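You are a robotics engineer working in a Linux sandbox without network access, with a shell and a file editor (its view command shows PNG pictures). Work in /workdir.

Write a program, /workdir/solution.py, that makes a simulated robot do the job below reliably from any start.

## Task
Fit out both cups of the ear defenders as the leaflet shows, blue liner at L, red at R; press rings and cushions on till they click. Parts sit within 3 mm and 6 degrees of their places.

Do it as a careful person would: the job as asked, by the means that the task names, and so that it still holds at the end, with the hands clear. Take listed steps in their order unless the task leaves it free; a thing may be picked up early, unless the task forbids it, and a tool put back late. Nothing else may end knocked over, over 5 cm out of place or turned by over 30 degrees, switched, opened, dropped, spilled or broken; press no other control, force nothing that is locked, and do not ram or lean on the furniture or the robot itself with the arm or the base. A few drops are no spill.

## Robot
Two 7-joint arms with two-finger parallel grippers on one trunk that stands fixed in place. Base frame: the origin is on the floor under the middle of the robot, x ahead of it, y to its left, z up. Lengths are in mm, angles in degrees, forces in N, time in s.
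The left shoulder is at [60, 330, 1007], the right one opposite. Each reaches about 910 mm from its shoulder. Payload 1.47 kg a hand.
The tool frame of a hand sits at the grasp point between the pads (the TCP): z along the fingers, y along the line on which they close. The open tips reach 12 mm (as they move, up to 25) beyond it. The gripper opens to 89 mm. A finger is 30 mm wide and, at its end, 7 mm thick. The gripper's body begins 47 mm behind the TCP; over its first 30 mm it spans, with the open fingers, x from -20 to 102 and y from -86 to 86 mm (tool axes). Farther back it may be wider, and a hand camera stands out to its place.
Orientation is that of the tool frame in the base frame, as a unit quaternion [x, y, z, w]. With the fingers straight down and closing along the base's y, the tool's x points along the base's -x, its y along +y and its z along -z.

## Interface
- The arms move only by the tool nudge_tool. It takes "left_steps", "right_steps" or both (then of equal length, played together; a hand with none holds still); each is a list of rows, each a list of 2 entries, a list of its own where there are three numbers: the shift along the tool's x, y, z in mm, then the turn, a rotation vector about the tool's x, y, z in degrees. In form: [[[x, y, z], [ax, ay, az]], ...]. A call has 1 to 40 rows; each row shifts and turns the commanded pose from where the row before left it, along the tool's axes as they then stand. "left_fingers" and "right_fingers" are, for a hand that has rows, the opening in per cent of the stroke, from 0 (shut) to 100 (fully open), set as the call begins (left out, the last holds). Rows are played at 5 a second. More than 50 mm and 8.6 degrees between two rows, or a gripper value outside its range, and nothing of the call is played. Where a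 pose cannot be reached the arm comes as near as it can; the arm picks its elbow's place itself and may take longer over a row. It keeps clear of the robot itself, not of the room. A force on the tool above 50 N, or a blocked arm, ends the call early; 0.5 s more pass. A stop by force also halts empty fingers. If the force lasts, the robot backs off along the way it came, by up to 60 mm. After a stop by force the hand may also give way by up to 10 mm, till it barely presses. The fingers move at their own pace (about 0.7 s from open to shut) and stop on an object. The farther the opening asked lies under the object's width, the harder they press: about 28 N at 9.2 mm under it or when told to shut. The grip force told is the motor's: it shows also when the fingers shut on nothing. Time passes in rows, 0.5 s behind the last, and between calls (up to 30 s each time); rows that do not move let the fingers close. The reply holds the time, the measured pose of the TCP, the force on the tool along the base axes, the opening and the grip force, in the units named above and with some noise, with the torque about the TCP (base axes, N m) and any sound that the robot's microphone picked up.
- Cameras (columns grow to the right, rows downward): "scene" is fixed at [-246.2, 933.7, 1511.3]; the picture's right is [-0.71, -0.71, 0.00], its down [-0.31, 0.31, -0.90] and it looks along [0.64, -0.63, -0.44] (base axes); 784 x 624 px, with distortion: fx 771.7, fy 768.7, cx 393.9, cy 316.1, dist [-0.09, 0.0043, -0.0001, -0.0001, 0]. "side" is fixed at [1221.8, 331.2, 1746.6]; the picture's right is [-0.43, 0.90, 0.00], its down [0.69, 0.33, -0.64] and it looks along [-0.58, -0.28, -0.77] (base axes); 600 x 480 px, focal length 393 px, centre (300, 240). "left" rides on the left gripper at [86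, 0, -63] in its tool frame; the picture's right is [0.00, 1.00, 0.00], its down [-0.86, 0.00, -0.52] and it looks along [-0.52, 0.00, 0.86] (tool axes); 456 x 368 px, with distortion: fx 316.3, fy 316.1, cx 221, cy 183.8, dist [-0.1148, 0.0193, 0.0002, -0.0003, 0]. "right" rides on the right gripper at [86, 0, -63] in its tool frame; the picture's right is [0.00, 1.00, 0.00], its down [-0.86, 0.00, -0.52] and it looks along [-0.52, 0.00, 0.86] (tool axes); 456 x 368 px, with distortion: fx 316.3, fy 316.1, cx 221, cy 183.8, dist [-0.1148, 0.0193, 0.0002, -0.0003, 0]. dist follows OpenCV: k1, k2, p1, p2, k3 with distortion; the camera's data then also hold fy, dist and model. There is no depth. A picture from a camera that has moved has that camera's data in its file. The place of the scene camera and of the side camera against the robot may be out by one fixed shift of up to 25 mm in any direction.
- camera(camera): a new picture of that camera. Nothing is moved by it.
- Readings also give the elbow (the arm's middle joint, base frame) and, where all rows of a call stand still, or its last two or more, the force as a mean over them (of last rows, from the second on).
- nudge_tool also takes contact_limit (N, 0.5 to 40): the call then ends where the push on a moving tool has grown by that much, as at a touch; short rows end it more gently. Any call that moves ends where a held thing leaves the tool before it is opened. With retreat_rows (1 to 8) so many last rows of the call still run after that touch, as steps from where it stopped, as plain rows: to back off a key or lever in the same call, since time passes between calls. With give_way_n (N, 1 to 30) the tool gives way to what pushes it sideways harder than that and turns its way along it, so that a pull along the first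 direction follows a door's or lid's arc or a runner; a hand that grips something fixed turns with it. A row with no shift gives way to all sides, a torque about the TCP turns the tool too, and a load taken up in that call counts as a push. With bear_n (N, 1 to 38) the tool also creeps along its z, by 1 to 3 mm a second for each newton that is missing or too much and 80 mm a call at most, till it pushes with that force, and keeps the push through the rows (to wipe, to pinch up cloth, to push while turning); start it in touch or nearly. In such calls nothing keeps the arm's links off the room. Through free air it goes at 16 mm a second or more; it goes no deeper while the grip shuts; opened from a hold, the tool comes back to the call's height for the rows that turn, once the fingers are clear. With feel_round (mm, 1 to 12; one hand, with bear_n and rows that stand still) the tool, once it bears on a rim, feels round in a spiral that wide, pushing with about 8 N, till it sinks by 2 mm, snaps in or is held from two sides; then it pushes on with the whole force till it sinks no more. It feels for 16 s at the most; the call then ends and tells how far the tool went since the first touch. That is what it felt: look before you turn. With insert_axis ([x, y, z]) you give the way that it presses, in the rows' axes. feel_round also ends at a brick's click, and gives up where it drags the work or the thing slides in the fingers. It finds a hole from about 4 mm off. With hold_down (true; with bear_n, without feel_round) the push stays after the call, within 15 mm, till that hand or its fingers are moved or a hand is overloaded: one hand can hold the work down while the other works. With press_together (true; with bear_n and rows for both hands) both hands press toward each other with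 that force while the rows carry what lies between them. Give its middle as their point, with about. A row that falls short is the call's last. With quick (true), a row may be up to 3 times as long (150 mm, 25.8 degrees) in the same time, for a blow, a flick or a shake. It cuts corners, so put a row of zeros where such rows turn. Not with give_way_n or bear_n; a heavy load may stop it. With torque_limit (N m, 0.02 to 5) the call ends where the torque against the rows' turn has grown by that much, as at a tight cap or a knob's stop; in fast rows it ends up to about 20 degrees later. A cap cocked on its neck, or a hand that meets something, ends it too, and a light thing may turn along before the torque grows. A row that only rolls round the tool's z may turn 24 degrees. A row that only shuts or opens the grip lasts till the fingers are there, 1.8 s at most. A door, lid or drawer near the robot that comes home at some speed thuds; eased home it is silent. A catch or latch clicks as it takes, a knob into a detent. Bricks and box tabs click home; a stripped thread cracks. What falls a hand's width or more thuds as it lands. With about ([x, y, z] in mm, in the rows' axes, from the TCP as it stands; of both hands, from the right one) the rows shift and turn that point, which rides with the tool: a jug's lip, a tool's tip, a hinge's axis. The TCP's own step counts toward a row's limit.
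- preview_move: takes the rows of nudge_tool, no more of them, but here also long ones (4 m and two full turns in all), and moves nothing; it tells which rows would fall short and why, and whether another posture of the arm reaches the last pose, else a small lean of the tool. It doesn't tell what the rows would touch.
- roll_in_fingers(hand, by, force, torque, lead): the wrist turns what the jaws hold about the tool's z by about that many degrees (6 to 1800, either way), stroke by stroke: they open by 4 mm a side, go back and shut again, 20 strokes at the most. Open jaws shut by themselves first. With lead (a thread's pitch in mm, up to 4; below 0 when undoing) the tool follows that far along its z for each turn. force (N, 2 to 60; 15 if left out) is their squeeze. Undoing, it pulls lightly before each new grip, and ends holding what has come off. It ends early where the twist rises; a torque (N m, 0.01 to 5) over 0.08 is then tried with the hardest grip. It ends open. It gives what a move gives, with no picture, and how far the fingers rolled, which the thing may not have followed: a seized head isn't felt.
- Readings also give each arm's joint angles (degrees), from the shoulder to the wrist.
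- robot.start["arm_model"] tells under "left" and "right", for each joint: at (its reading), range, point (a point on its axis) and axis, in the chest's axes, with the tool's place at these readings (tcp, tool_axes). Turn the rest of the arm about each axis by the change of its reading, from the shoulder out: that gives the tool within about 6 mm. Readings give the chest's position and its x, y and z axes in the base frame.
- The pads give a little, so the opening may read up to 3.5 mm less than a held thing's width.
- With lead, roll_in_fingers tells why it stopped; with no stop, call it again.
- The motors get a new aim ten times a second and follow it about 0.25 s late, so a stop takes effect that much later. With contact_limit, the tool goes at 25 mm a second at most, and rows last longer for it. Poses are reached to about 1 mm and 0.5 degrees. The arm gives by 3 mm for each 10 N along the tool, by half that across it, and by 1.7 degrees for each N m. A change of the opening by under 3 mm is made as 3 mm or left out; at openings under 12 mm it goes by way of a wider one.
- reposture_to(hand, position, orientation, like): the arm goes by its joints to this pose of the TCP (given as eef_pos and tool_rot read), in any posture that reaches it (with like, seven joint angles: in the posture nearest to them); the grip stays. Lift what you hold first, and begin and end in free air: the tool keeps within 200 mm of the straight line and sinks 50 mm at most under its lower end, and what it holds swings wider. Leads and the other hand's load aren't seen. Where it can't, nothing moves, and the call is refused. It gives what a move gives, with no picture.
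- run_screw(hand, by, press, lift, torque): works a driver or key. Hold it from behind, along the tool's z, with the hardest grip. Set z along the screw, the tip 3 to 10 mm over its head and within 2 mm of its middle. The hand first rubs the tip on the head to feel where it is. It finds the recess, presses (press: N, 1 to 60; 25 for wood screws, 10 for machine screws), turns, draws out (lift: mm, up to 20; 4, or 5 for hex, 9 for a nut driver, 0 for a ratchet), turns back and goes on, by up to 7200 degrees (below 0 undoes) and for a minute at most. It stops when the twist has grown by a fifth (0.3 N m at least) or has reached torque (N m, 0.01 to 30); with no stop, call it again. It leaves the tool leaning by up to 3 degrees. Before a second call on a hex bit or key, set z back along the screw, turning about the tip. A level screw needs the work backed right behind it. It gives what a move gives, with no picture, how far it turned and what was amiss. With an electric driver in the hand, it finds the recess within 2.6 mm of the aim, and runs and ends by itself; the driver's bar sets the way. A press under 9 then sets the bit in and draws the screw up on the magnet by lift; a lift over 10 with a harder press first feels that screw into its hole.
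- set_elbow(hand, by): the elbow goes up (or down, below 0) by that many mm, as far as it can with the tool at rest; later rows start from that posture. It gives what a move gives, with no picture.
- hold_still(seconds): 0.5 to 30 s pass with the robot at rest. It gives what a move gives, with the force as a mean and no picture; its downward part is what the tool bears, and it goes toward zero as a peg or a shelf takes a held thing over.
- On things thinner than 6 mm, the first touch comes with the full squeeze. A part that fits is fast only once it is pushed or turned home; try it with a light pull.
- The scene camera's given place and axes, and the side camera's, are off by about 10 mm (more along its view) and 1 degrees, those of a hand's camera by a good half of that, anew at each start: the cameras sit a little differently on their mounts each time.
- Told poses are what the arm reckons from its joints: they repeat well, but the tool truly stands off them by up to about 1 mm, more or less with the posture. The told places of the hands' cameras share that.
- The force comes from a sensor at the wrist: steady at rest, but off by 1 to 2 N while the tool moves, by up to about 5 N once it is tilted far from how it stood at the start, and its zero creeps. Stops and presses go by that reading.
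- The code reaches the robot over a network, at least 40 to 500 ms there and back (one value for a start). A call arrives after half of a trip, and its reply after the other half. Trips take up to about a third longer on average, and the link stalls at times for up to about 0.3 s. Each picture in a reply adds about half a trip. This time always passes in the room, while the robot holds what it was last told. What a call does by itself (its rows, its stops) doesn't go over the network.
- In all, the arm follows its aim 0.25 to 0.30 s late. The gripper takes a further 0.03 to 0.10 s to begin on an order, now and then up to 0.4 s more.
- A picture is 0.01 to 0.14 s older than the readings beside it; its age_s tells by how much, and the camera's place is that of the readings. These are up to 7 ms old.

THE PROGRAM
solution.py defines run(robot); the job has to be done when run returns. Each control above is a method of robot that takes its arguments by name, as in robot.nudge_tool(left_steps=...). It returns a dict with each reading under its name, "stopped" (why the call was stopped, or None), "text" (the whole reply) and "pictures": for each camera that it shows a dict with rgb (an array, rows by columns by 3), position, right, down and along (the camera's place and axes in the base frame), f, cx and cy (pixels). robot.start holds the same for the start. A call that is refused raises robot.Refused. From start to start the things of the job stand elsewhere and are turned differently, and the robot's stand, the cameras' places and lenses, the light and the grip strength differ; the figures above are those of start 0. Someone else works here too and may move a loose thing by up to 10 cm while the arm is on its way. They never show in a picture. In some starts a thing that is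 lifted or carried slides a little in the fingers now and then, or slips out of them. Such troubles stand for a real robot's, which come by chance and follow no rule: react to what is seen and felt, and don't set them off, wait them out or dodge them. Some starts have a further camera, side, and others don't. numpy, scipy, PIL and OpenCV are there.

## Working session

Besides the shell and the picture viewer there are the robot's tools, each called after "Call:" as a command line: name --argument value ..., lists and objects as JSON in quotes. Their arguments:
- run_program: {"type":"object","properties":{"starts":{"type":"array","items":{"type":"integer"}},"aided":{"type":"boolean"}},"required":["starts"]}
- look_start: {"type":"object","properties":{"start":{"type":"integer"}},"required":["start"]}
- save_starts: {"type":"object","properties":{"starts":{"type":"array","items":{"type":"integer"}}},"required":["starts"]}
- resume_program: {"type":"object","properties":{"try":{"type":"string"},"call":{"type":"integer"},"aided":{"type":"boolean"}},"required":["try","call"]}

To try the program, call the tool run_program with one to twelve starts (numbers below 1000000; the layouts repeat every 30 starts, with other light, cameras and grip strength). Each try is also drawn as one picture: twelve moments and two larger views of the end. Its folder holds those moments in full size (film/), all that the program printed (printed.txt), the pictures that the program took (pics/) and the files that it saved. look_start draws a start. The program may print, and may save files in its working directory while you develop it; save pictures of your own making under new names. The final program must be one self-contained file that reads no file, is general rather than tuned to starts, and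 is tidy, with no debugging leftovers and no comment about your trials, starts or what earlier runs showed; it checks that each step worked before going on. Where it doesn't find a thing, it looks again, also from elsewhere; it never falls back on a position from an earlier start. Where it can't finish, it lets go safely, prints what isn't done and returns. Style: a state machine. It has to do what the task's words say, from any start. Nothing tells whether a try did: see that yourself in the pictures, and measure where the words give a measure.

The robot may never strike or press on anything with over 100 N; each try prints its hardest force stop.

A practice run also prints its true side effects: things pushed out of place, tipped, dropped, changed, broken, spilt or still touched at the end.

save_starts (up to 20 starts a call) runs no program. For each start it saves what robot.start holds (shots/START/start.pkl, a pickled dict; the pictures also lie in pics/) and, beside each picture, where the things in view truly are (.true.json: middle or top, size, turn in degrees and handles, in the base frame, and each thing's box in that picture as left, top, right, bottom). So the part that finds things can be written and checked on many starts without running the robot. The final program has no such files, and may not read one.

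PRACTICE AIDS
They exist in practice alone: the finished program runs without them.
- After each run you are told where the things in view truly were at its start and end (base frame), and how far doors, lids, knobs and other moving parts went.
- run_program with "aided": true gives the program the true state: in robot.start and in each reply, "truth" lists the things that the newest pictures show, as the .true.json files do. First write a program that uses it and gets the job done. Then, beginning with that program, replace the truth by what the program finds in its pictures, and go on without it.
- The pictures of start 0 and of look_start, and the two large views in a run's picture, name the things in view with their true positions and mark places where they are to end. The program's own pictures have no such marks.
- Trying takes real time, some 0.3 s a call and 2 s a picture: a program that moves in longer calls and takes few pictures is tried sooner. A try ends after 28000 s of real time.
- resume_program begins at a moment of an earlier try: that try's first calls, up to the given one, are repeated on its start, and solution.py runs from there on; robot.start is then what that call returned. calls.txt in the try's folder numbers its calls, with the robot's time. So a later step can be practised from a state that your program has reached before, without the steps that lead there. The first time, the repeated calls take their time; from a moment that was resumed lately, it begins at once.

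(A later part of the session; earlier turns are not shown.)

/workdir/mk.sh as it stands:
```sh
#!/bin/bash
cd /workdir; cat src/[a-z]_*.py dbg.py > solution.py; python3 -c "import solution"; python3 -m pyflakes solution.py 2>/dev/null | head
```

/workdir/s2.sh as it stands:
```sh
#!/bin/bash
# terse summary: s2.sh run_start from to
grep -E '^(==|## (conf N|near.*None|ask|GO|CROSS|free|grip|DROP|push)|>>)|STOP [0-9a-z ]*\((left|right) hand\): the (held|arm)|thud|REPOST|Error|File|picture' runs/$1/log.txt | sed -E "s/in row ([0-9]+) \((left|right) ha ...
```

```bash
cd /workdir; sed -i "s/s\/ is home.*\/ HOME\/\"/s\/ is home.*\/ HOME\/; s\/^GO FAILED.*\/\/; s\/^conf None.*\/\/; s\/^grip [a-z]* .'sides', 0, -8, 0. c0.*\/\/\"/" s2.sh; sed -i "s/p=1; next} {if/p=1; next} {if/" s2.sh; ./s2.sh 017_start104 | sed -E 's/ [0-9] (approach|pick|carry|set_in|check|press|fd|put_down|search_part)/ \1/g'; echo; ./s2.sh 017_start105 | sed -E 's/ [0-9] (approach|pick|carry|set_in|check|press|fd|put_down|search_part)/ \1/g'
```

```text
0 prepare 0 survey p0 p1 p2 p3 p4 p5 p6 p7 p8 p9 p10 p11 fd p12 p13 fd p14 approach p15 pick p16 carry p17 set_in | DROP at [6.4 65 54]
p18 search_part p19 p20 p21 | askew 0.78 [703 40 784] y-9 t46 TRUE pad[703, 40, 784] y-9 t46
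0 pick put_down | free place [751 177 754]
0 fd p22 approach p23 pick p24 carry p25 set_in p26 check p27 press check p28 | >> The damper pad HOME
1 approach p29 pick p30 carry | DROP at [-67 64 55]
p31 search_part p32 p33 p34 | askew 0.94 [624 51 784] y-8 t0 TRUE pad[624, 51, 785] y-9 t2
1 pick carry p35 set_in p36 check p37 press check p38 | >> The damper pad HOME
2 approach p39 pick p40 carry | DROP at [-67 96 52]
p41 search_part p42 approach p43 p44 p45 | askew 0.93 [629 83 773] y-7 t20 TRUE iner[629, 84, 774] y-9 t19
2 pick | grip left ('sides', 0, -8, 0) c3.9 o67 s45 of [629 81 768] y-7.4 t19
2 put_down | free place [658 168 754]
2 fd p46 approach p47 pick p48 carry p49 set_in p50 check p51 press check p52 | >> The blue liner HOME
3 approach p53 pick p54 carry | DROP at [-67 -45 52]
p55 search_part p56 p57 p58 | askew 0.58 [611 -51 773] y-15 t39 TRUE iner[613, -51, 774] y-3 t48
3 pick | grip right ('faces', 30, 15) c17 o28 s0 of [612 -48 769] y-15 t39
3 approach p59 p60 p61 | askew 0.90 [617 -45 767] y-10 t32 TRUE iner[618, -45, 768] y-8 t32
3 pick | grip right ('sides', -45, -22, 0) c23 o82 s54 of [616 -47 763] y-9.9 t32
CROSS FAILED
3 approach p62 p63 p64 | askew 0.89 [617 -45 767] y-10 t32 TRUE iner[618, -45, 768] y-8 t32
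3 pick | grip left ('sides', -60, -22, 0) c18 o86 s59 of [616 -47 763] y-9.6 t31
3 approach p65 p66 p67 | askew 0.97 [606 -38 753] y-30 t3 TRUE iner[607, -39, 755] y-30 t0
3 pick | >> Stopped: the fingers find no room round the red liner.
>> Not done: red liner at R, clamp ring at L, clamp ring at R, cushion at L, cushion at R
 REPOSTURE left 583 j[0 -26 0 140 0 45 0] None

0 prepare 0 survey p0 p1 p2 p3 p4 p5 p6 p7 p8 p9 p10 p11 fd p12 p13 fd p14 p15 fd p16 approach p17 pick p18 carry | DROP at [-68 67 54]
p19 search_part p20 approach p21 p22 p23 | askew 0.92 [609 69 784] y0 t2 TRUE pad[610, 70, 785] y0 t2
0 pick carry p24 set_in p25 check p26 press check p27 | >> The damper pad HOME
1 approach p28 pick p29 carry p30 set_in | DROP at [16 -65 54]
p31 search_part p32 approach p33 p34 p35 | askew 0.71 [703 -63 777] y2 t26 TRUE pad[704, -63, 777] y2 t29
1 pick | grip right ('sides', 0, -22, 3) c18 o65 s36 of [699 -63 769] y2.0 t25
1 put_down | free place [632 147 750]
1 fd p36 approach p37 pick p38 carry p39 set_in p40 check p41 press check p42 | >> The damper pad HOME
2 approach p43 pick p44 carry | DROP at [-62 66 51]
p45 search_part p46 approach p47 p48 p49 | askew 0.91 [611 67 779] y0 t2 TRUE iner[611, 68, 782] y0 t1
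2 pick | STOP 3: the held thing left the tool; the commanded p 
2 carry | STOP 3: the held thing left the tool; the commanded p 
p50 search_part p51 approach p52 p53 p54 | askew 0.95 [612 67 781] y-0 t0 TRUE iner[612, 68, 782] y0 t1
2 pick carry p55 set_in p56 check p57 press check p58 | >> The blue liner HOME
3 approach p59 pick p60 carry p61 set_in | DROP at [15 -65 52]
p62 search_part p63 p64 p65 | askew 0.84 [700 -64 785] y4 t14 TRUE pad[711, -64, 762] y1 t0 iner[702, -63, 786] y4 t18
3 check p66 p67 p68 | askew 0.90 [700 -64 785] y4 t14 TRUE pad[711, -64, 762] y1 t0 iner[702, -63, 786] y4 t18
3 pick | grip right ('sides', 0, -22, 0) c13 o65 s42 of [699 -64 780] y4.2 t14
3 put_down | free place [634 149 750]
3 fd p69 approach p70 pick p71 carry p72 set_in p73 check p74 press check p75 | >> The red liner HOME
4 approach p76 pick p77 carry p78 set_in | DROP at [-29 65 56]
p79 search_part | STOP 14: the arm was blocked (upper arm on something {'the right upper arm leant on something, up to 30 N': ''}
 REPOSTURE right 605 j[92 -73 -54 134 -70 88 51] stopped (right hand): the arm was blocked; the commanded pose is now the measured one
p80 p81 p82 | askew 0.85 [650 67 787] y-2 t9 TRUE ring[650, 68, 790] y-2 t10
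4 pick put_down | free place [634 149 750]
4 fd p83 approach p84 pick p85 carry p86 set_in p87 check p88 press | STOP 4: the held thing left the tool; the commanded p {'the right forearm leant on something, up to 11 N': '', 'hardest press of base, trunk or arm so far': '31 N'}
4 check p89 | >> The clamp ring HOME
5 approach p90 pick | STOP 10: the arm was blocked (forearm on something o {'the right forearm leant on something, up to 19 N': '', 'hardest press of base, trunk or arm so far': '31 N'}
 REPOSTURE right 703 j[93 -71 -61 130 -72 84 50] stopped (right hand): the arm was blocked (forearm on something outside); the commanded pose is now the measured one
p91 carry | DROP at [-54 -153 55]
p92 search_part | STOP 9: the arm was blocked (forearm on something ou {'the right forearm leant on something, up to 57 N': '', 'hardest press of base, trunk or arm so far': '55 N'}
 REPOSTURE right 729 j[93 -72 -59 133 -72 85 53] stopped (right hand): the arm was blocked; the commanded pose is now the measured one
p93 | STOP 8: the arm was blocked (forearm on something ou {'the right forearm leant on something, up to 51 N': '', 'hardest press of base, trunk or arm so far': '55 N'}
 REPOSTURE right 738 j[92 -71 -56 132 -69 87 52] stopped (right hand): the arm was blocked (forearm on something outside); the commanded pose is now the measured one
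5 approach p94 p95 p96 | askew 0.97 [627 -147 772] y1 t17 TRUE hion[638, -190, 763] y2 t0 ring[628, -147, 775] y0 t17
5 pick | grip right ('sides', 0, -8, 0) c3.3 o75 s54 of [627 -149 767] y1.0 t16
STOP 8: the arm was blocked; the commanded pose is n {'the right forearm leant on something, up to 59 N': '', 'hardest press of base, trunk or arm so far': '57 N'}
 REPOSTURE right 756 j[89 -66 -58 133 -68 78 51] stopped (right hand): the arm was blocked (forearm on something outside); the commanded pose is now the measured one
5 put_down | free place [738 -197 754]
5 fd p97 | STOP 12: the arm was blocked (forearm on something o {'the right forearm leant on something, up to 41 N': '', 'hardest press of base, trunk or arm so far': '57 N'}
 REPOSTURE right 789 j[85 -63 -56 132 -63 79 48] stopped (right hand): the arm was blocked; the commanded pose is now the measured one
5 approach p98 pick | STOP 10: the arm was blocked; the commanded pose is {'the right forearm leant on something, up to 37 N': '', 'hardest press of base, trunk or arm so far': '57 N'}
 REPOSTURE right 804 j[-30 -29 26 140 18 48 -14] None
p99 carry p100 set_in p101 check p102 press | STOP 4: the held thing left the tool; the commanded {'hardest press of base, trunk or arm so far': '57 N'}
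5 check p103 | >> The clamp ring HOME
6 approach p104 pick p105 carry p106 set_in | DROP at [-43 66 66]
p107 search_part p108 approach p109 p110 p111 | askew 0.75 [636 67 790] y0 t17 TRUE hion[636, 69, 794] y-1 t15
6 pick | grip left ('sides', 0, -8, 0) c1.7 o79 s56 of [637 67 785] y0.3 t16
6 put_down | free place [633 147 750]
6 fd p112 approach p113 pick p114 carry p115 set_in p116 check p117 press | STOP 3: the held thing left the tool; the commanded p {'hardest press of base, trunk or arm so far': '57 N'}
6 check p118 | >> The cushion HOME
7 approach p119 pick p120 carry p121 set_in | DROP at [-1.2 -65 65]
p122 search_part p123 approach p124 p125 p126 | askew 0.78 [681 -65 795] y-1 t19 TRUE hion[681, -65, 799] y-1 t18
7 pick put_down | free place [675 -185 754]
7 fd p127 approach p128 pick p129 carry p130 set_in p131 check p132 press | STOP 3: the held thing left the tool; the commanded {'hardest press of base, trunk or arm so far': '57 N'}
7 check p133 | >> The cushion HOME
8 finish | >> Both cups are fitted out.
```

```bash
cd /workdir && ./mk.sh && wc -l src/*.py && ls && ls runs 2>/dev/null | tail -30
```

```text
   19 src/a_head.py
   96 src/b_geom.py
  159 src/c_things.py
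  359 src/d_vision.py
  201 src/e_hand.py
  208 src/f_plan.py
  496 src/g_job.py
 1538 total
dbg.py
dev.py
ed.py
exp1.py
exp2.py
g1.pkl
g1.py
g2.py
geo.py
ih.py
kin.py
lg.sh
lib0.py
mk.sh
mont.py
old
pics
reach.py
res.py
runs
s2.sh
shots
sm.sh
solution.py
src
start0
t1.py
t10.py
t11.py
t12.py
t13.py
t14.py
t15.py
t16.py
t17.py
t18.py
t2.py
t3.py
t4.py
t5.py
t6.py
t7.py
t8.py
t9.py
tools_topview.py
truth_all.txt
view
vw.py
x1.py
x2.py
003_start2
004_start5
005_start6
006_start0
006_start12
006_start14
006_start22
007_start34
008_start34
008_start35
008_start36
009_start34
010_start35
010_start36
010_start37
011_start37
011_start38
011_start39
011_start40
011_start41
012_start38
013_start38
014_start41
015_start41
016_start101
016_start103
016_start38
017_start104
017_start105
```

```bash
cd /workdir && cat src/a_head.py src/b_geom.py src/e_hand.py
```

```text
"""Fit out a pair of ear defenders: damper pads, liners, clamp rings, cushions.

The class Job is the state machine: each of its states is a method that gives the next one.
Lengths are in mm, angles in degrees, forces in N; places are in the robot's base frame.
"""
import heapq
import itertools
import math
from collections import Counter
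from contextlib import suppress
from dataclasses import dataclass
from functools import cached_property

import cv2
import numpy as np
from scipy import ndimage
from scipy.optimize import differential_evolution, least_squares
from scipy.spatial.transform import Rotation

# ---------------------------------------------------------------- geometry

UP = np.array([0.0, 0.0, 1.0])


def wrap(angle, period=360.0):
    return (angle + period / 2) % period - period / 2


def turn(axis, angle):
    return Rotation.from_euler(axis, angle, degrees=True).as_matrix()


def spin(vector):
    return Rotation.from_rotvec(np.radians(vector)).as_matrix()


def spin_of(matrix):
    return np.degrees(Rotation.from_matrix(matrix).as_rotvec())


class Pose:
    """A rigid frame: its origin p, and its axes as the columns of R."""

    def __init__(self, p=(0, 0, 0), R=None):
        self.p = np.array(p, float)
        self.R = np.eye(3) if R is None else np.array(R, float)

    @staticmethod
    def level(x, y, z, yaw):
        return Pose((x, y, z), turn("z", yaw))

    def __matmul__(self, other):
        return Pose(self.p + self.R @ other.p, self.R @ other.R)

    def __call__(self, points):
        return np.asarray(points, float) @ self.R.T + self.p

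    def inverse(self):
        return Pose(-self.R.T @ self.p, self.R.T)

    def shifted(self, shift):
        return Pose(self.p + shift, self.R)

    def changed(self, change):
        """Shifted along (first three numbers) and turned about (last three) its own axes."""
        return self @ Pose(change[:3], spin(change[3:]))

    def facing(self, heading):
        """The same pose of a two-ended thing, with its x toward the heading."""
        if abs(wrap(self.yaw - heading)) <= 90:
            return self
        return Pose(self.p, self.R @ turn("z", 180))

    @property
    def yaw(self):
        return math.degrees(math.atan2(self.R[1, 0], self.R[0, 0]))

    @property
    def tilt(self):
        return math.degrees(math.acos(min(1.0, self.R[2, 2])))


def apart(a, b):
    return float(np.linalg.norm(np.asarray(a)[:2] - np.asarray(b)[:2]))


def loop(points, height, wall=0.0, rounding=0.0):
    """An edge that runs anticlockwise round a body.

    Its rows hold x, y, z, the outward normal's x and y, the depth of the wall under the edge and
    the radius to which the edge is rounded.
    """
    along = np.gradient(points, axis=0)
    along /= np.linalg.norm(along, axis=1)[:, None]
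    ones = np.ones(len(points))
    return np.column_stack([points, height * ones, along[:, 1], -along[:, 0], wall * ones, rounding * ones])


def oval(half_length, half_width, height, count=72, power=2.4, hole=False, **profile):
    """The outline that cups and parts share: a superellipse, long along x."""
    t = (np.arange(-1, count + 1) + 0.5) * 2 * np.pi / count * (-1 if hole else 1)
    ray = np.column_stack([np.cos(t), np.sin(t)])
    ray /= (np.abs(ray) ** power).sum(axis=1, keepdims=True) ** (1 / power)
    return loop(ray * [half_length, half_width], height, **profile)[1:-1]


def arc(radius, height, first=0.0, last=345.0, count=24, **profile):
    t = np.radians(np.linspace(first, last, count))
    return loop(radius * np.column_stack([np.cos(t), np.sin(t)]), height, **profile)


def moved(edge, x, y, z=0.0):
    return edge + [x, y, z, 0, 0, 0, 0]


# ---------------------------------------------------------------- moving

FINGER_HALF_WIDTH = 15.0
LEANS = (20, 25, 30, 35, 40, 45)     # the fingers lean outward no more than the reach needs
SPARE_REACH = 15.0
CLEAR = TABLE + HIGHEST + 12         # empty fingers travel above this height
STILL = [[0.0, 0.0, 0.0], [0.0, 0.0, 0.0]]


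def hand_axes(heading, lean):
    """Fingers down, the camera's side toward the heading, and leaning that way."""
    return turn("z", heading) @ turn("x", 180) @ turn("y", lean)


def corner(opening):
    """The lowest corner of leaning fingers, midway between them, in the tool's frame."""
    return np.array([-FINGER_HALF_WIDTH, 0.0, finger_length(opening)])


def tips_at(point, heading, lean, opening):
    axes = hand_axes(heading, lean)
    return Pose(point - axes @ corner(opening), axes)


class Hand:
    """One arm with its gripper and camera."""

    def __init__(self, robot, side):
        self.robot, self.side, self.reply = robot, side, robot.start
        self.told_mount = self.pose.inverse() @ camera_pose(robot.start["pictures"][side])
        self.mount = self.told_mount
        self.snaps = 0
        model = robot.start["arm_model"][side]
        joints = np.array(model["point"])
        self.shoulder = joints[1] + robot.start["chest position"]
        self.span = np.linalg.norm(joints[3] - joints[1]) + np.linalg.norm(joints[4] - joints[3])
        fingers, to_tool = np.array(model["tool_axes"])[2], model["tcp"] - joints[4]
        self.wrist_length = abs(to_tool @ fingers)
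        self.wrist_offset = np.linalg.norm(np.cross(to_tool, fingers))
        self.roll_sense = math.copysign(1.0, model["axis"][6][2])
        self.outward = math.copysign(1.0, self.shoulder[1])
        self.rest_pose = Pose(self.shoulder + [420, 0, 10], hand_axes(0, LEANS[0]))

    def read(self, name):
        return self.reply[f"{self.side}_{name}"]

    @property
    def pose(self):
        return Pose(self.read("eef_pos"), Rotation.from_quat(self.read("tool_rot")).as_matrix())

    @property
    def opening(self):
        return float(np.clip(self.read("opening"), 0.0, STROKE))

    @property
    def tips(self):
        return self.pose(corner(self.opening))

    @property
    def holds(self):
        return self.read("grasp_force") > 0.8 and self.opening > 5

    @property
    def wound_up(self):
        """Whether upper arm or forearm have rolled so far that the arm may run into its stops."""
        joints = self.read("joint angles")
        return abs(joints[2]) > 60 or abs(joints[4]) > 75

    def spare_reach(self, tips, heading, lean):
        """How far the arm is from full stretch with its finger tips at these points."""
        heading, lean = np.radians(heading), math.radians(lean)
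        ahead = np.stack([np.cos(heading), np.sin(heading), 0 * heading], -1)
        fingers = math.sin(lean) * ahead - math.cos(lean) * UP
        across = math.cos(lean) * ahead + math.sin(lean) * UP
        wrist = tips + FINGER_HALF_WIDTH * across - (self.wrist_length + 20) * fingers - self.shoulder
        along = (wrist * fingers).sum(-1)
        aside = np.sqrt((wrist * wrist).sum(-1) - along * along) - self.wrist_offset
        return self.span - np.hypot(along, aside)

    def wrist_twist(self, tips, heading):
        """How far the heading lies from the way that the arm reaches out to these points."""
        arm = tips - self.shoulder
        return np.abs(wrap(heading - np.degrees(np.arctan2(arm[..., 1], arm[..., 0]))))

    def can_work(self, tips, heading, lean):
        """Whether the arm can work with its finger tips at these points and above them."""
        able = (self.wrist_twist(tips, heading) < (105 if lean < 20 else 55)) & (np.abs(wrap(heading)) < 110)
        for rise in (0, 70):
            able &= self.spare_reach(tips + UP * rise, heading, lean) > SPARE_REACH
        return able

    def lean_for(self, *places, leans=LEANS):
        """The first lean at which the arm can work at all of these poses, or None."""
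        return next((lean for lean in leans if all(self.can_work(place.p, place.yaw, lean) for place in places)), None)

    def eye_on(self, point, distance, heading=0.0):
        """The pose from which the camera has the point in the middle of its picture."""
        for lean in LEANS:
            axes = hand_axes(heading, lean)
            pose = Pose(point - axes @ self.mount((0, 0, distance)), axes)
            if self.spare_reach(pose(corner(50)), heading, lean) > SPARE_REACH:
                break
        return pose

    def play(self, rows, opening=None, **options):
        order = {f"{self.side}_steps": rows, **options}
        if opening is not None:
            order[f"{self.side}_fingers"] = float(np.clip(100 * opening / STROKE, 0, 100))
        self.reply = self.robot.nudge_tool(**order)
        self.snaps += "snap" in str(self.reply.get("heard"))
        return self.reply["stopped"]

    def move(self, *goals, pace=35.0, opening=None, **options):
        """Go through the poses in straight lines; gives the reason if the move was stopped."""
        rows, here = [], self.pose
        for goal in goals:
            shift, swing = goal.p - here.p, spin_of(here.R.T @ goal.R)
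            count = max(1, math.ceil(np.linalg.norm(shift) / pace), math.ceil(np.linalg.norm(swing) / 7))
            for i in range(count):
                axes = here.R @ spin(swing * i / count)
                rows.append([(axes.T @ shift / count).tolist(), (swing / count).tolist()])
            here = goal
        rows += [STILL] * 2
        for i in range(0, len(rows), 40):
            if self.play(rows[i:i + 40], opening, **options):
                break
        return self.reply["stopped"]

    def is_at(self, goal, within):
        off = self.pose.inverse() @ goal
        return np.linalg.norm(off.p) <= within and np.linalg.norm(spin_of(off.R)) < 0.5 + within / 2

    def go(self, *goals, within=3.0, **options):
        """Move, and make up for what is left over; tells whether the hand got there."""
        goal = goals[-1]
        stopped = self.move(*goals, **options)
        if not stopped and not self.is_at(goal, within) and self.is_at(goal, 15):
            stopped = self.move(goal, pace=10)
        return not stopped and self.is_at(goal, within + 1)

    def rise_to(self, height, pace=20.0):
        """Lift the finger tips straight up to that height, unless they are above it."""
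        for _ in range(3):
            if height - self.tips[2] < 3 or not self.move(self.pose.shifted(UP * (height - self.tips[2])), pace=pace):
                break

    def cross(self, goal, **options):
        """Travel above everything to a pose in free air; tells whether the hand got there."""
        self.rise_to(CLEAR)
        if self.go(goal, **options):
            return True
        self.rest()
        return self.go(goal, **options)

    def sink(self, depth, force=4.0, pace=4.0):
        """Go straight down by up to depth; tells whether something pushed back on the way."""
        return bool(self.move(self.pose.shifted(-UP * depth), pace=pace, contact_limit=force))

    def bear(self, force):
        """Push straight down with that force, from a touch."""
        self.play([STILL] * 12, bear_n=force, insert_axis=(self.pose.R.T @ -UP).tolist())

    def come_down(self, goal, opening):
        """Travel to above a pose and lower the hand to it with care; tells whether it got there."""
        rise = max(0.0, CLEAR - goal(corner(opening))[2])
        return (self.cross(goal.shifted(UP * rise), opening=opening, within=1.5)
                and not self.sink(self.pose.p[2] - goal.p[2], pace=5))

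    def grip(self, opening):
        self.play([STILL] * 3, opening)

    def turn_out(self):
        """Roll the hand half round, so that its camera is on the far side, and take it to its rest."""
        way = -math.copysign(1.0, self.read("joint angles")[6]) * self.roll_sense
        start = self.pose
        halfway = [start.p[0], *(start.p[1:] + self.rest_pose.p[1:]) / 2]
        self.go(Pose(halfway, hand_axes(start.yaw + 90 * way, 0)), self.rest_pose)
        self.rest()

    def rest(self):
        """Withdraw to in front of the shoulder, and there unwind the arm if it needs it."""
        if not self.is_at(self.rest_pose, 5):
            self.rise_to(CLEAR + 30)
            self.go(self.rest_pose)
        if self.wound_up or not self.is_at(self.rest_pose, 5):
            straight = np.multiply(self.read("joint angles"), [0, 1, 0, 1, 0, 0, 0]) + [0, 0, 0, 0, 0, 30, 0]
            self.reply = self.robot.reposture_to(
                hand=self.side, position=self.rest_pose.p.tolist(),
                orientation=Rotation.from_matrix(self.rest_pose.R).as_quat().tolist(), like=straight.tolist())

    def look(self):
        picture = self.robot.camera(camera=self.side)["pictures"][self.side]
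        # The camera's axes are told more finely than the tool's.
        tool = Pose(self.pose.p, camera_pose(picture).R @ self.told_mount.R.T)
        return View(picture, tool, self.opening, self.mount)

    def look_at(self, point, distance, heading=0.0, opening=STROKE):
        self.cross(self.eye_on(point, distance, heading), opening=opening)
        return self.look()
```

```bash
cd /workdir && cat src/c_things.py src/f_plan.py
```

```text
# ---------------------------------------------------------------- the things of the job

TABLE = 750.0                    # height of the table's top; the heights below are over it
TRAY_FLOOR, TRAY_RIM = 4.0, 11.0
CUP_RIM, BAND_TOP = 36.0, 26.0
HIGHEST = 59.0                   # a finished cup

# The defenders' frame has its origin in their middle and its x from the band toward the cups.
CUP_X, CUP_Y, TAG_X, BAND_X, BAND_RADIUS = 40.0, 66.0, -32.0, -41.0, 63.5

# Colours are told against the table's wood, as logarithms: red to green, blue to green, brightness.
TAG_COLOURS = {"L": (-0.6, 1.15, -0.2), "R": (0.6, 0.63, -0.2)}
TAG = arc(7.5, BAND_TOP)[:, :3]


class Shape:
    """What a thing shows from above, in its own frame (origin in the middle of its foot).

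    Its colour is read on the face's points; least is the likeness that a find has to reach.
    """

    def __init__(self, edges, least, face=(), colour=None, leans=False):
        self.edges, self.least, self.colour, self.leans = np.vstack(edges), least, colour, leans
        self.face = np.vstack(face)[:, :3] if len(face) else None
        self.level = float(self.edges[0, 2])

    def contours(self, eye):
        """Where the edges show from the eye (or eyes), and again with the foot of each wall in sight."""
        points, (wall, rounding) = self.edges[:, :3], self.edges[:, 5:].T[..., None]
        outward = self.edges[:, 3:6] * [1, 1, 0]
        ray = eye[..., None, :] - points
        slant = np.arctan2((ray * outward).sum(axis=-1), ray[..., 2])[..., None]
        points = points + rounding * (outward * (np.cos(slant) - 1) - UP * np.sin(slant))
        feet = points - UP * wall * (slant > 0)
        return np.stack([feet if self.leans else points, feet])

    def leaning(self):
        """The same thing askew, when both the top and the foot of its walls have to show."""
        tops = self.edges[self.edges[:, 5] > 0] * [1, 1, 1, 1, 1, 0, 1]
        return Shape([self.edges, tops], self.least, [self.face], self.colour, leans=True)

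    def narrowed(self, factor):
        """The same thing squashed across."""
        edges = self.edges * [1, factor, 1, factor, 1, 1, 1]
        edges[:, 3:5] /= np.linalg.norm(edges[:, 3:5], axis=1)[:, None]
        return Shape([edges], self.least, [self.face * [1, factor, 1]], self.colour)


def liner_shape(colour):
    return Shape([oval(38.7, 27.6, 10, wall=10)], 0.55, [oval(35, 24, 10, 36), oval(27, 19, 10, 36)], colour)


PAD_SHAPE = Shape([oval(38.9, 28, 16, wall=16)], 0.75,
                  [oval(35, 24, 16, 24), oval(25, 16, 16, 24), oval(12, 7, 16, 24)], (-0.26, 0.72, -0.2))
RING_SHAPE = Shape([oval(43, 32.1, 10.8), oval(28.6, 17.7, 15.7, 48, hole=True)], 0.7,
                   [oval(39, 28, 11, 36), oval(36, 25, 11, 36)], (-0.21, 0.63, 0.45))
CUSHION_SHAPE = Shape([oval(44.7, 33.6, 11, rounding=9.5), oval(26.6, 15.6, 9, 48, hole=True, rounding=11)], 0.5,
                      [oval(40, 29, 17, 36), oval(33, 22, 17, 36)], (-0.21, 0.65, -0.9))
CUP = Shape([oval(43.3, 32.3, CUP_RIM), oval(40.2, 29.2, CUP_RIM - 0.7, 48, hole=True)], 0.5)
TRAY = Shape([oval(110, 110, TRAY_RIM - 1, 120, power=20, wall=10)], 0.55,
             [oval(100, 100, TRAY_FLOOR, power=20)], (-0.38, 0.78, 0.25))


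@dataclass(frozen=True, eq=False)
class Kind:
    """A kind of part, and how it is handled."""
    name: str
    shape: Shape
    length: float
    width: float
    height: float
    seat: float                  # height of its foot when it is home
    hold: float                  # height of the finger tips over its foot in the grip
    squeeze: float               # how far the opening asked lies under its width
    clicks: bool = False         # it has a hole, is pressed beside that, and clicks home

    @property
    def outline(self):
        return oval(self.length / 2, self.width / 2, self.height, 36)[:, :3]

    @property
    def foot(self):
        return self.outline * [1, 1, 0]


PAD = Kind("damper pad", PAD_SHAPE, 78, 56, 16, seat=4, hold=5, squeeze=14)
BLUE_LINER = Kind("blue liner", liner_shape((-0.78, 1.3, -0.55)), 78, 56, 10, seat=20, hold=2.5, squeeze=11)
RED_LINER = Kind("red liner", liner_shape((0.83, 0.58, -0.55)), 78, 56, 10, seat=20, hold=2.5, squeeze=11)
RING = Kind("clamp ring", RING_SHAPE, 86, 64, 15.5, seat=30.2, hold=3, squeeze=10, clicks=True)
CUSHION = Kind("cushion", CUSHION_SHAPE, 90, 68, 18, seat=41, hold=4, squeeze=12, clicks=True)
KINDS = (PAD, BLUE_LINER, RED_LINER, RING, CUSHION)

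# The leaflet's steps, in its order.
STEPS = ((PAD, "L"), (PAD, "R"), (BLUE_LINER, "L"), (RED_LINER, "R"),
         (RING, "L"), (RING, "R"), (CUSHION, "L"), (CUSHION, "R"))


def cup_top(kind):
    """What a cup shows from above when that kind of part was the last to go in."""
    return Shape([moved(kind.shape.edges, 0, 0, kind.seat)], 0.5) if kind and kind.clicks else CUP


def defenders_shape(tops):
    """tops tells the cups' shapes by their side: 1 (toward the frame's y) or -1."""
    band = (arc(BAND_RADIUS + 4.5, BAND_TOP, 98, 262, 40, wall=BAND_TOP),
            arc(BAND_RADIUS - 4.5, BAND_TOP, 262, 98, 40, wall=BAND_TOP))
    return Shape([moved(top.edges, CUP_X, side * CUP_Y) for side, top in tops.items()]
                 + [moved(arc(9.5, BAND_TOP), TAG_X, side * CUP_Y) for side in tops]
                 + [moved(edge, BAND_X, 0) for edge in band], 0.5)


def defenders_tops(mouths=(CUP_RIM, CUP_RIM)):
    """The areas that the defenders cover, as outlines at their heights; mouths tells those of the cups."""
    band = np.vstack([arc(BAND_RADIUS + 5, BAND_TOP, 90, 270, 16), arc(BAND_RADIUS - 8, BAND_TOP, 270, 90, 10)])
    yoke = np.array([(5, 41), (-17, 41), (-38, 38), (-56, 12), (-88, 12)], float)
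    yoke = loop(np.vstack([yoke, yoke[::-1] * [1, -1]]), BAND_TOP)
    tops = [moved(band, BAND_X, 0)]
    for side, mouth in zip((1, -1), mouths):
        tops += [moved(outline, CUP_X, side * CUP_Y) for outline in (yoke, oval(44.5, 33.5, mouth, 20))]
    return [top[:, :3] for top in tops]


def tray_tops():
    """A tray's floor and rim, likewise."""
    outer, inner = (oval(half, half, TRAY_RIM, power=20)[:, :3] for half in (110.5, 105.5))
    return [outer - UP * (TRAY_RIM - TRAY_FLOOR), np.vstack([outer, outer[:1], inner[:1], inner[::-1]])]


class Relief:
    """How high things stand on the bench, from the outlines of their tops."""

    CORNER, CELL, SIZE = np.array([350.0, -700.0]), 0.5, (1500, 2800)

    def __init__(self, tops):
        self.heights = np.full(self.SIZE, TABLE, np.float32)
        for top in sorted(tops, key=lambda top: top[:, 2].max()):
            cv2.fillPoly(self.heights, [np.column_stack(self.cells(top)[::-1])], float(top[:, 2].max()))

    def cells(self, points):
        cells = np.rint((np.asarray(points)[..., :2] - self.CORNER) / self.CELL)
        return tuple(np.moveaxis(np.clip(cells, 0, np.subtract(self.SIZE, 1)).astype(np.int32), -1, 0))

    def height(self, points):
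        return self.heights[self.cells(points)]

    def leeway(self, points):
        """How far the points are over what stands under them."""
        return points[..., 2] - self.height(points)

    @cached_property
    def distances(self):
        floor = self.heights < TABLE + TRAY_FLOOR + 2
        return self.CELL * cv2.distanceTransform(floor.astype(np.uint8), cv2.DIST_L2, 5)

    def room(self, points):
        """How far the points are from the nearest thing that rises from the table or a tray's floor."""
        return self.distances[self.cells(points)]


# ---------------------------------------------------------------- planning

def on_table(x, y):
    return np.array([x, y, TABLE])


@dataclass
class Grip:
    """A way to take a part."""
    hand: Hand
    style: tuple                 # how the planner came by it
    tool: Pose                   # in the part's frame
    way_in: np.ndarray           # the direction from which the hand comes
    opening: float
    shut: float
    cost: float


class GripPlanner:
    """Finds the ways to take a part for which the fingers have room."""

    TWISTS = range(-90, 91, 15)                      # of the hand against the part
    ALONGS = (-8, 4, 16, 22, 28, -22, -36, -48)      # of the fingers' lowest corner, from the part's middle
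    RISES = (0, 3, -7)                               # of that corner, over its usual height
    PLAIN = ("sides", 0, -8, 0)                      # the one grip in which a part is set on its cup
    MOST_ROLL = 30.0
    WALL = 19.0                                      # from a ring's or cushion's side to its hole
    OFFS = np.arange(-4.0, 15.0)                     # of a finger from the part

    # Points on the outside of a finger, and under the gripper's body, from the finger's tip.
    FINGER = np.array([(x, y, -up) for x in np.linspace(-FINGER_HALF_WIDTH, FINGER_HALF_WIDTH, 5)
                       for y, up in ((0, 0), (3.5, 0), (7, 0), (8.5, 10), (10, 20), (14, 35), (26, 50))])
    BODY = np.array([(x, y, -68) for x in (-20, 20, 60, 100) for y in np.linspace(-80, 80, 9)])

    def __init__(self, kind, part, relief):
        self.kind, self.part, self.relief = kind, part, relief
        self.edge = oval(kind.length / 2, kind.width / 2, 0, 180)

    def grips(self, hand, cup):
        return filter(None, itertools.chain(self.side_grips(hand, cup), self.face_grips(hand)))

    def side_grips(self, hand, cup):
        """Grips that close in the part's plane. Those along it lean as far as the cup needs, too."""
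        for twist in self.TWISTS:
            frame = Pose.level(0, 0, 0, twist)
            x, y, z = (self.part @ frame).R[:, 1]
            heading, roll = math.degrees(math.atan2(-x, y)), math.degrees(math.asin(z))
            place = Pose.level(*self.part.p, heading)
            lean = twist == 0 and hand.lean_for(place, cup) or hand.lean_for(place, leans=(*LEANS, 12))
            if lean is None or abs(roll) > self.MOST_ROLL:
                continue
            upright = turn("z", heading) @ turn("x", roll)
            axes = (self.part @ frame).R.T @ upright @ hand_axes(0, lean)
            ahead = math.copysign(1.0, axes[0, 2])
            for along, rise in itertools.product(self.ALONGS, self.RISES):
                lowest = np.array([ahead * along, 0, self.kind.hold + rise])
                tips = frame @ Pose(lowest + ahead * FINGER_HALF_WIDTH * axes[:, 0], axes)
                for name, faces, width, cost in self.holds(tips, abs(twist) <= 15 and along == self.ALONGS[0]):
                    style = (name, twist, along, rise)
                    cost += 10 * (style != self.PLAIN) + 0.08 * abs(twist) + 0.2 * abs(roll) + 3 * (rise != 0)
                    shut = width - self.kind.squeeze * max(1.0, width / self.kind.width) ** 1.5
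                    yield self.lay_out(hand, style, tips, upright[:, 2], faces, width, shut, cost)

    def holds(self, tips, over_hole):
        """What fingers with their tips there can close on, as its name, faces, width and cost."""
        firm, brushed = (self.between(tips, self.edge[:, :3] + UP * self.kind.height * share) for share in (0.62, 1))
        if firm is None or brushed is None:
            return
        slope = 1 - np.min((self.edge[firm[0], 3:5] @ tips.R[:2, 1]) ** 2)
        low, high = min(firm[1][0], brushed[1][0]), max(firm[1][1], brushed[1][1])
        width = float(np.ptp(firm[1]))
        if slope < 0.4:
            yield "sides", (low, high), width, 20 * (1 + self.kind.clicks) * slope + high - low - width
        if self.kind.clicks and over_hole:
            yield "left wall", (low, low + self.WALL), self.WALL, 0.0
            yield "right wall", (high - self.WALL, high), self.WALL, 0.0

    def face_grips(self, hand):
        """Grips on the two faces of a part that leans steeply, at its raised edge."""
        kind, part, normal = self.kind, self.part, self.part.R[:, 2]
        heading = wrap(math.degrees(math.atan2(normal[1], normal[0])) + 90, 180)
        lean = hand.lean_for(Pose.level(*part.p, heading), leans=(12, *LEANS))
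        if lean is None or part.tilt < self.MOST_ROLL:
            return
        body = np.vstack([self.edge[:, :3] * scale + UP * z for scale in np.linspace(0.3, 1, 15) for z in (0, kind.height)])
        top = max(part(kind.outline * [1, 1, 0.5]), key=lambda point: point[2])
        side = math.copysign(1.0, normal @ turn("z", heading)[:, 1])
        for roll, depth in itertools.product((10, 20, self.MOST_ROLL), (19, 15, 11, 8)):
            upright = turn("z", heading) @ turn("x", side * roll)
            tips = part.inverse() @ Pose(top - upright[:, 2] * depth, upright @ hand_axes(0, lean))
            cost = 12 + 0.15 * abs(90 - part.tilt - roll) + 0.5 * (19 - depth)
            yield self.lay_out(hand, ("faces", roll, depth), tips, upright[:, 2], self.between(tips, body)[1],
                               kind.height, max(0.0, kind.height - 12), cost)

    @staticmethod
    def between(tips, points):
        """Of the points that lie between the fingers, the two outermost: their numbers and places; or None."""
        local = tips.inverse()(points)
        covered = np.flatnonzero((np.abs(local[:, 0]) < FINGER_HALF_WIDTH) & (local[:, 2] < 0))
        if len(covered) < 4:
            return None
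        ends = covered[[local[covered, 1].argmin(), local[covered, 1].argmax()]]
        return ends, local[ends, 1]

    def lay_out(self, hand, style, tips, way_in, faces, width, shut, cost):
        """The grip whose fingers close on these faces, or None if they have no room on the way in."""
        span, length = faces[1] - faces[0], finger_length(width if self.kind is RING else shut)
        gaps = []
        for face, side in zip(faces, (-1, 1)):
            shifts = np.column_stack([0 * self.OFFS, face + side * self.OFFS, finger_length(span + 2 * self.OFFS) - length])
            points = (self.part @ tips)(self.FINGER * [1, side, 1] + shifts[:, None])
            blocked = np.any([self.relief.leeway(points + back * way_in) < 1 for back in (0, 12, 25)], axis=(0, 2))
            gaps.append(min(self.OFFS[blocked].min(initial=self.OFFS[-1]) - 0.5, STROKE - span))
        offs = np.clip(0.4 * np.array(gaps), 1.2, 5.5)
        tool = tips @ Pose((0, (sum(faces) - offs[0] + offs[1]) / 2, -length))
        if min(gaps) < 1.5 or self.relief.leeway((self.part @ tool)(self.BODY + UP * length)).min() < 4:
            return None
        cost += sum(0.25 * max(10 - gap, 0) ** 2 for gap in gaps)
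        return Grip(hand, style, tool, way_in, float(span + offs.sum()), shut, float(cost))


class SlidePlanner:
    """Plans how to slide the defenders by their band till they face the robot, within both arms' reach.

    It works on a grid of the poses (x, y, heading) round the present one.
    """

    SHIFTS = (np.arange(-260, 41, 10.0), np.arange(-160, 161, 10.0), np.arange(-132, 133, 6.0))
    GRIPS = (-63, -42, -21, 0, 21, 42, 63)       # round the band from its crown
    GRIP_HEIGHT = TRAY_RIM + 2

    def __init__(self, hands, defenders, room, edge):
        self.hands, self.room, self.edge = hands, room, edge
        self.start = tuple(int(np.abs(shifts).argmin()) for shifts in self.SHIFTS)
        dx, dy, dyaw = np.meshgrid(*self.SHIFTS, indexing="ij")
        self.x, self.y, self.yaw = defenders.p[0] + dx, defenders.p[1] + dy, defenders.yaw + dyaw
        self.effort = np.hypot(np.hypot(dx, dy), dyaw)

    def placed(self, x, y, z):
        """Where a point of the defenders is in each of the grid's poses."""
        cos, sin = np.cos(np.radians(self.yaw)), np.sin(np.radians(self.yaw))
        return np.stack([self.x + cos * x - sin * y, self.y + sin * x + cos * y, 0 * cos + TABLE + z], -1)

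    def awkwardness(self, lean, spare, heading):
        """By how much the cups lie too far for that lean, and the defenders are turned too much."""
        least = np.min([hand.spare_reach(self.placed(CUP_X, side * CUP_Y, z), self.yaw, lean)
                        for hand in self.hands for side in (1, -1) for z in (CUP_RIM, CUP_RIM + 70)], axis=0)
        return np.maximum(spare - least, 0) + np.maximum(np.abs(wrap(self.yaw)) - heading, 0)

    def is_needed(self):
        return self.awkwardness(30, SPARE_REACH + 3, 25)[self.start] > 0

    def clearance(self):
        """How far the defenders keep from other things and from hanging over the table's edge."""
        least = np.inf
        for x, y, _ in np.vstack(defenders_tops()):
            points = self.placed(x, y, 0)
            overhang = 40 if x < BAND_X - 10 else 0
            least = np.minimum(least, np.minimum(self.room(points), points[..., 0] - self.edge + overhang))
        return least

    def grips(self):
        """All ways to hold the band: hand, grip in the defenders' frame, lean, and where it serves."""
        for hand, angle, flip, lean in itertools.product(self.hands, self.GRIPS, (90, -90), (12, 30)):
            grip = Pose.level(BAND_X, 0, self.GRIP_HEIGHT, angle) @ Pose.level(-BAND_RADIUS, 0, 0, flip)
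            grip = grip @ Pose((-12, 0, 0))
            tips, heading = self.placed(*grip.p), self.yaw + grip.yaw
            serves = hand.can_work(tips, heading, lean)
            if serves[self.start]:
                yield hand, grip, lean, serves, hand.wrist_twist(tips, heading)

    def plan(self):
        """The hand, grip and lean, and the defenders' poses on the way; None if nothing is to be won."""
        clearance = self.clearance()
        free = clearance >= min(6.0, clearance[self.start])
        cost = self.awkwardness(20, SPARE_REACH + 8, 6) + 0.03 * self.effort + 0.7 * np.maximum(16 - clearance, 0)
        best = cost[self.start] - 3, None
        for hand, grip, lean, serves, twist in self.grips():
            regions = ndimage.label(free & serves, np.ones((3, 3, 3)))[0]
            allowed = regions == regions[self.start]
            total = np.where(allowed, cost + 0.02 * (twist + twist[self.start] + lean), np.inf)
            if total.min() < best[0]:
                best = total.min(), (hand, grip, lean, allowed, np.unravel_index(total.argmin(), total.shape))
        if best[1] is None:
            return None
        hand, grip, lean, allowed, goal = best[1]
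        cells = self.way(goal, np.where(allowed, 1 + 0.5 * np.maximum(16 - clearance, 0), np.inf))
        return hand, grip, lean, [Pose.level(self.x[c], self.y[c], TABLE, self.yaw[c]) for c in cells]

    def way(self, goal, toll):
        """The cheapest chain of cells from the start to the goal, given what each costs to enter."""
        steps = np.array(list(np.ndindex(3, 3, 3))) - 1
        queue, came_from = [(0.0, self.start, None)], {}
        while goal not in came_from:
            spent, cell, before = heapq.heappop(queue)
            if cell in came_from:
                continue
            came_from[cell] = before
            for step in steps[((steps + cell >= 0) & (steps + cell < toll.shape)).all(axis=1)]:
                after = tuple(step + cell)
                if after not in came_from and np.isfinite(toll[after]):
                    heapq.heappush(queue, (spent + toll[after] * math.hypot(*step), after, cell))
        cells = [goal]
        while came_from[cells[-1]] != self.start:
            cells.append(came_from[cells[-1]])
        return cells[::-1]
```

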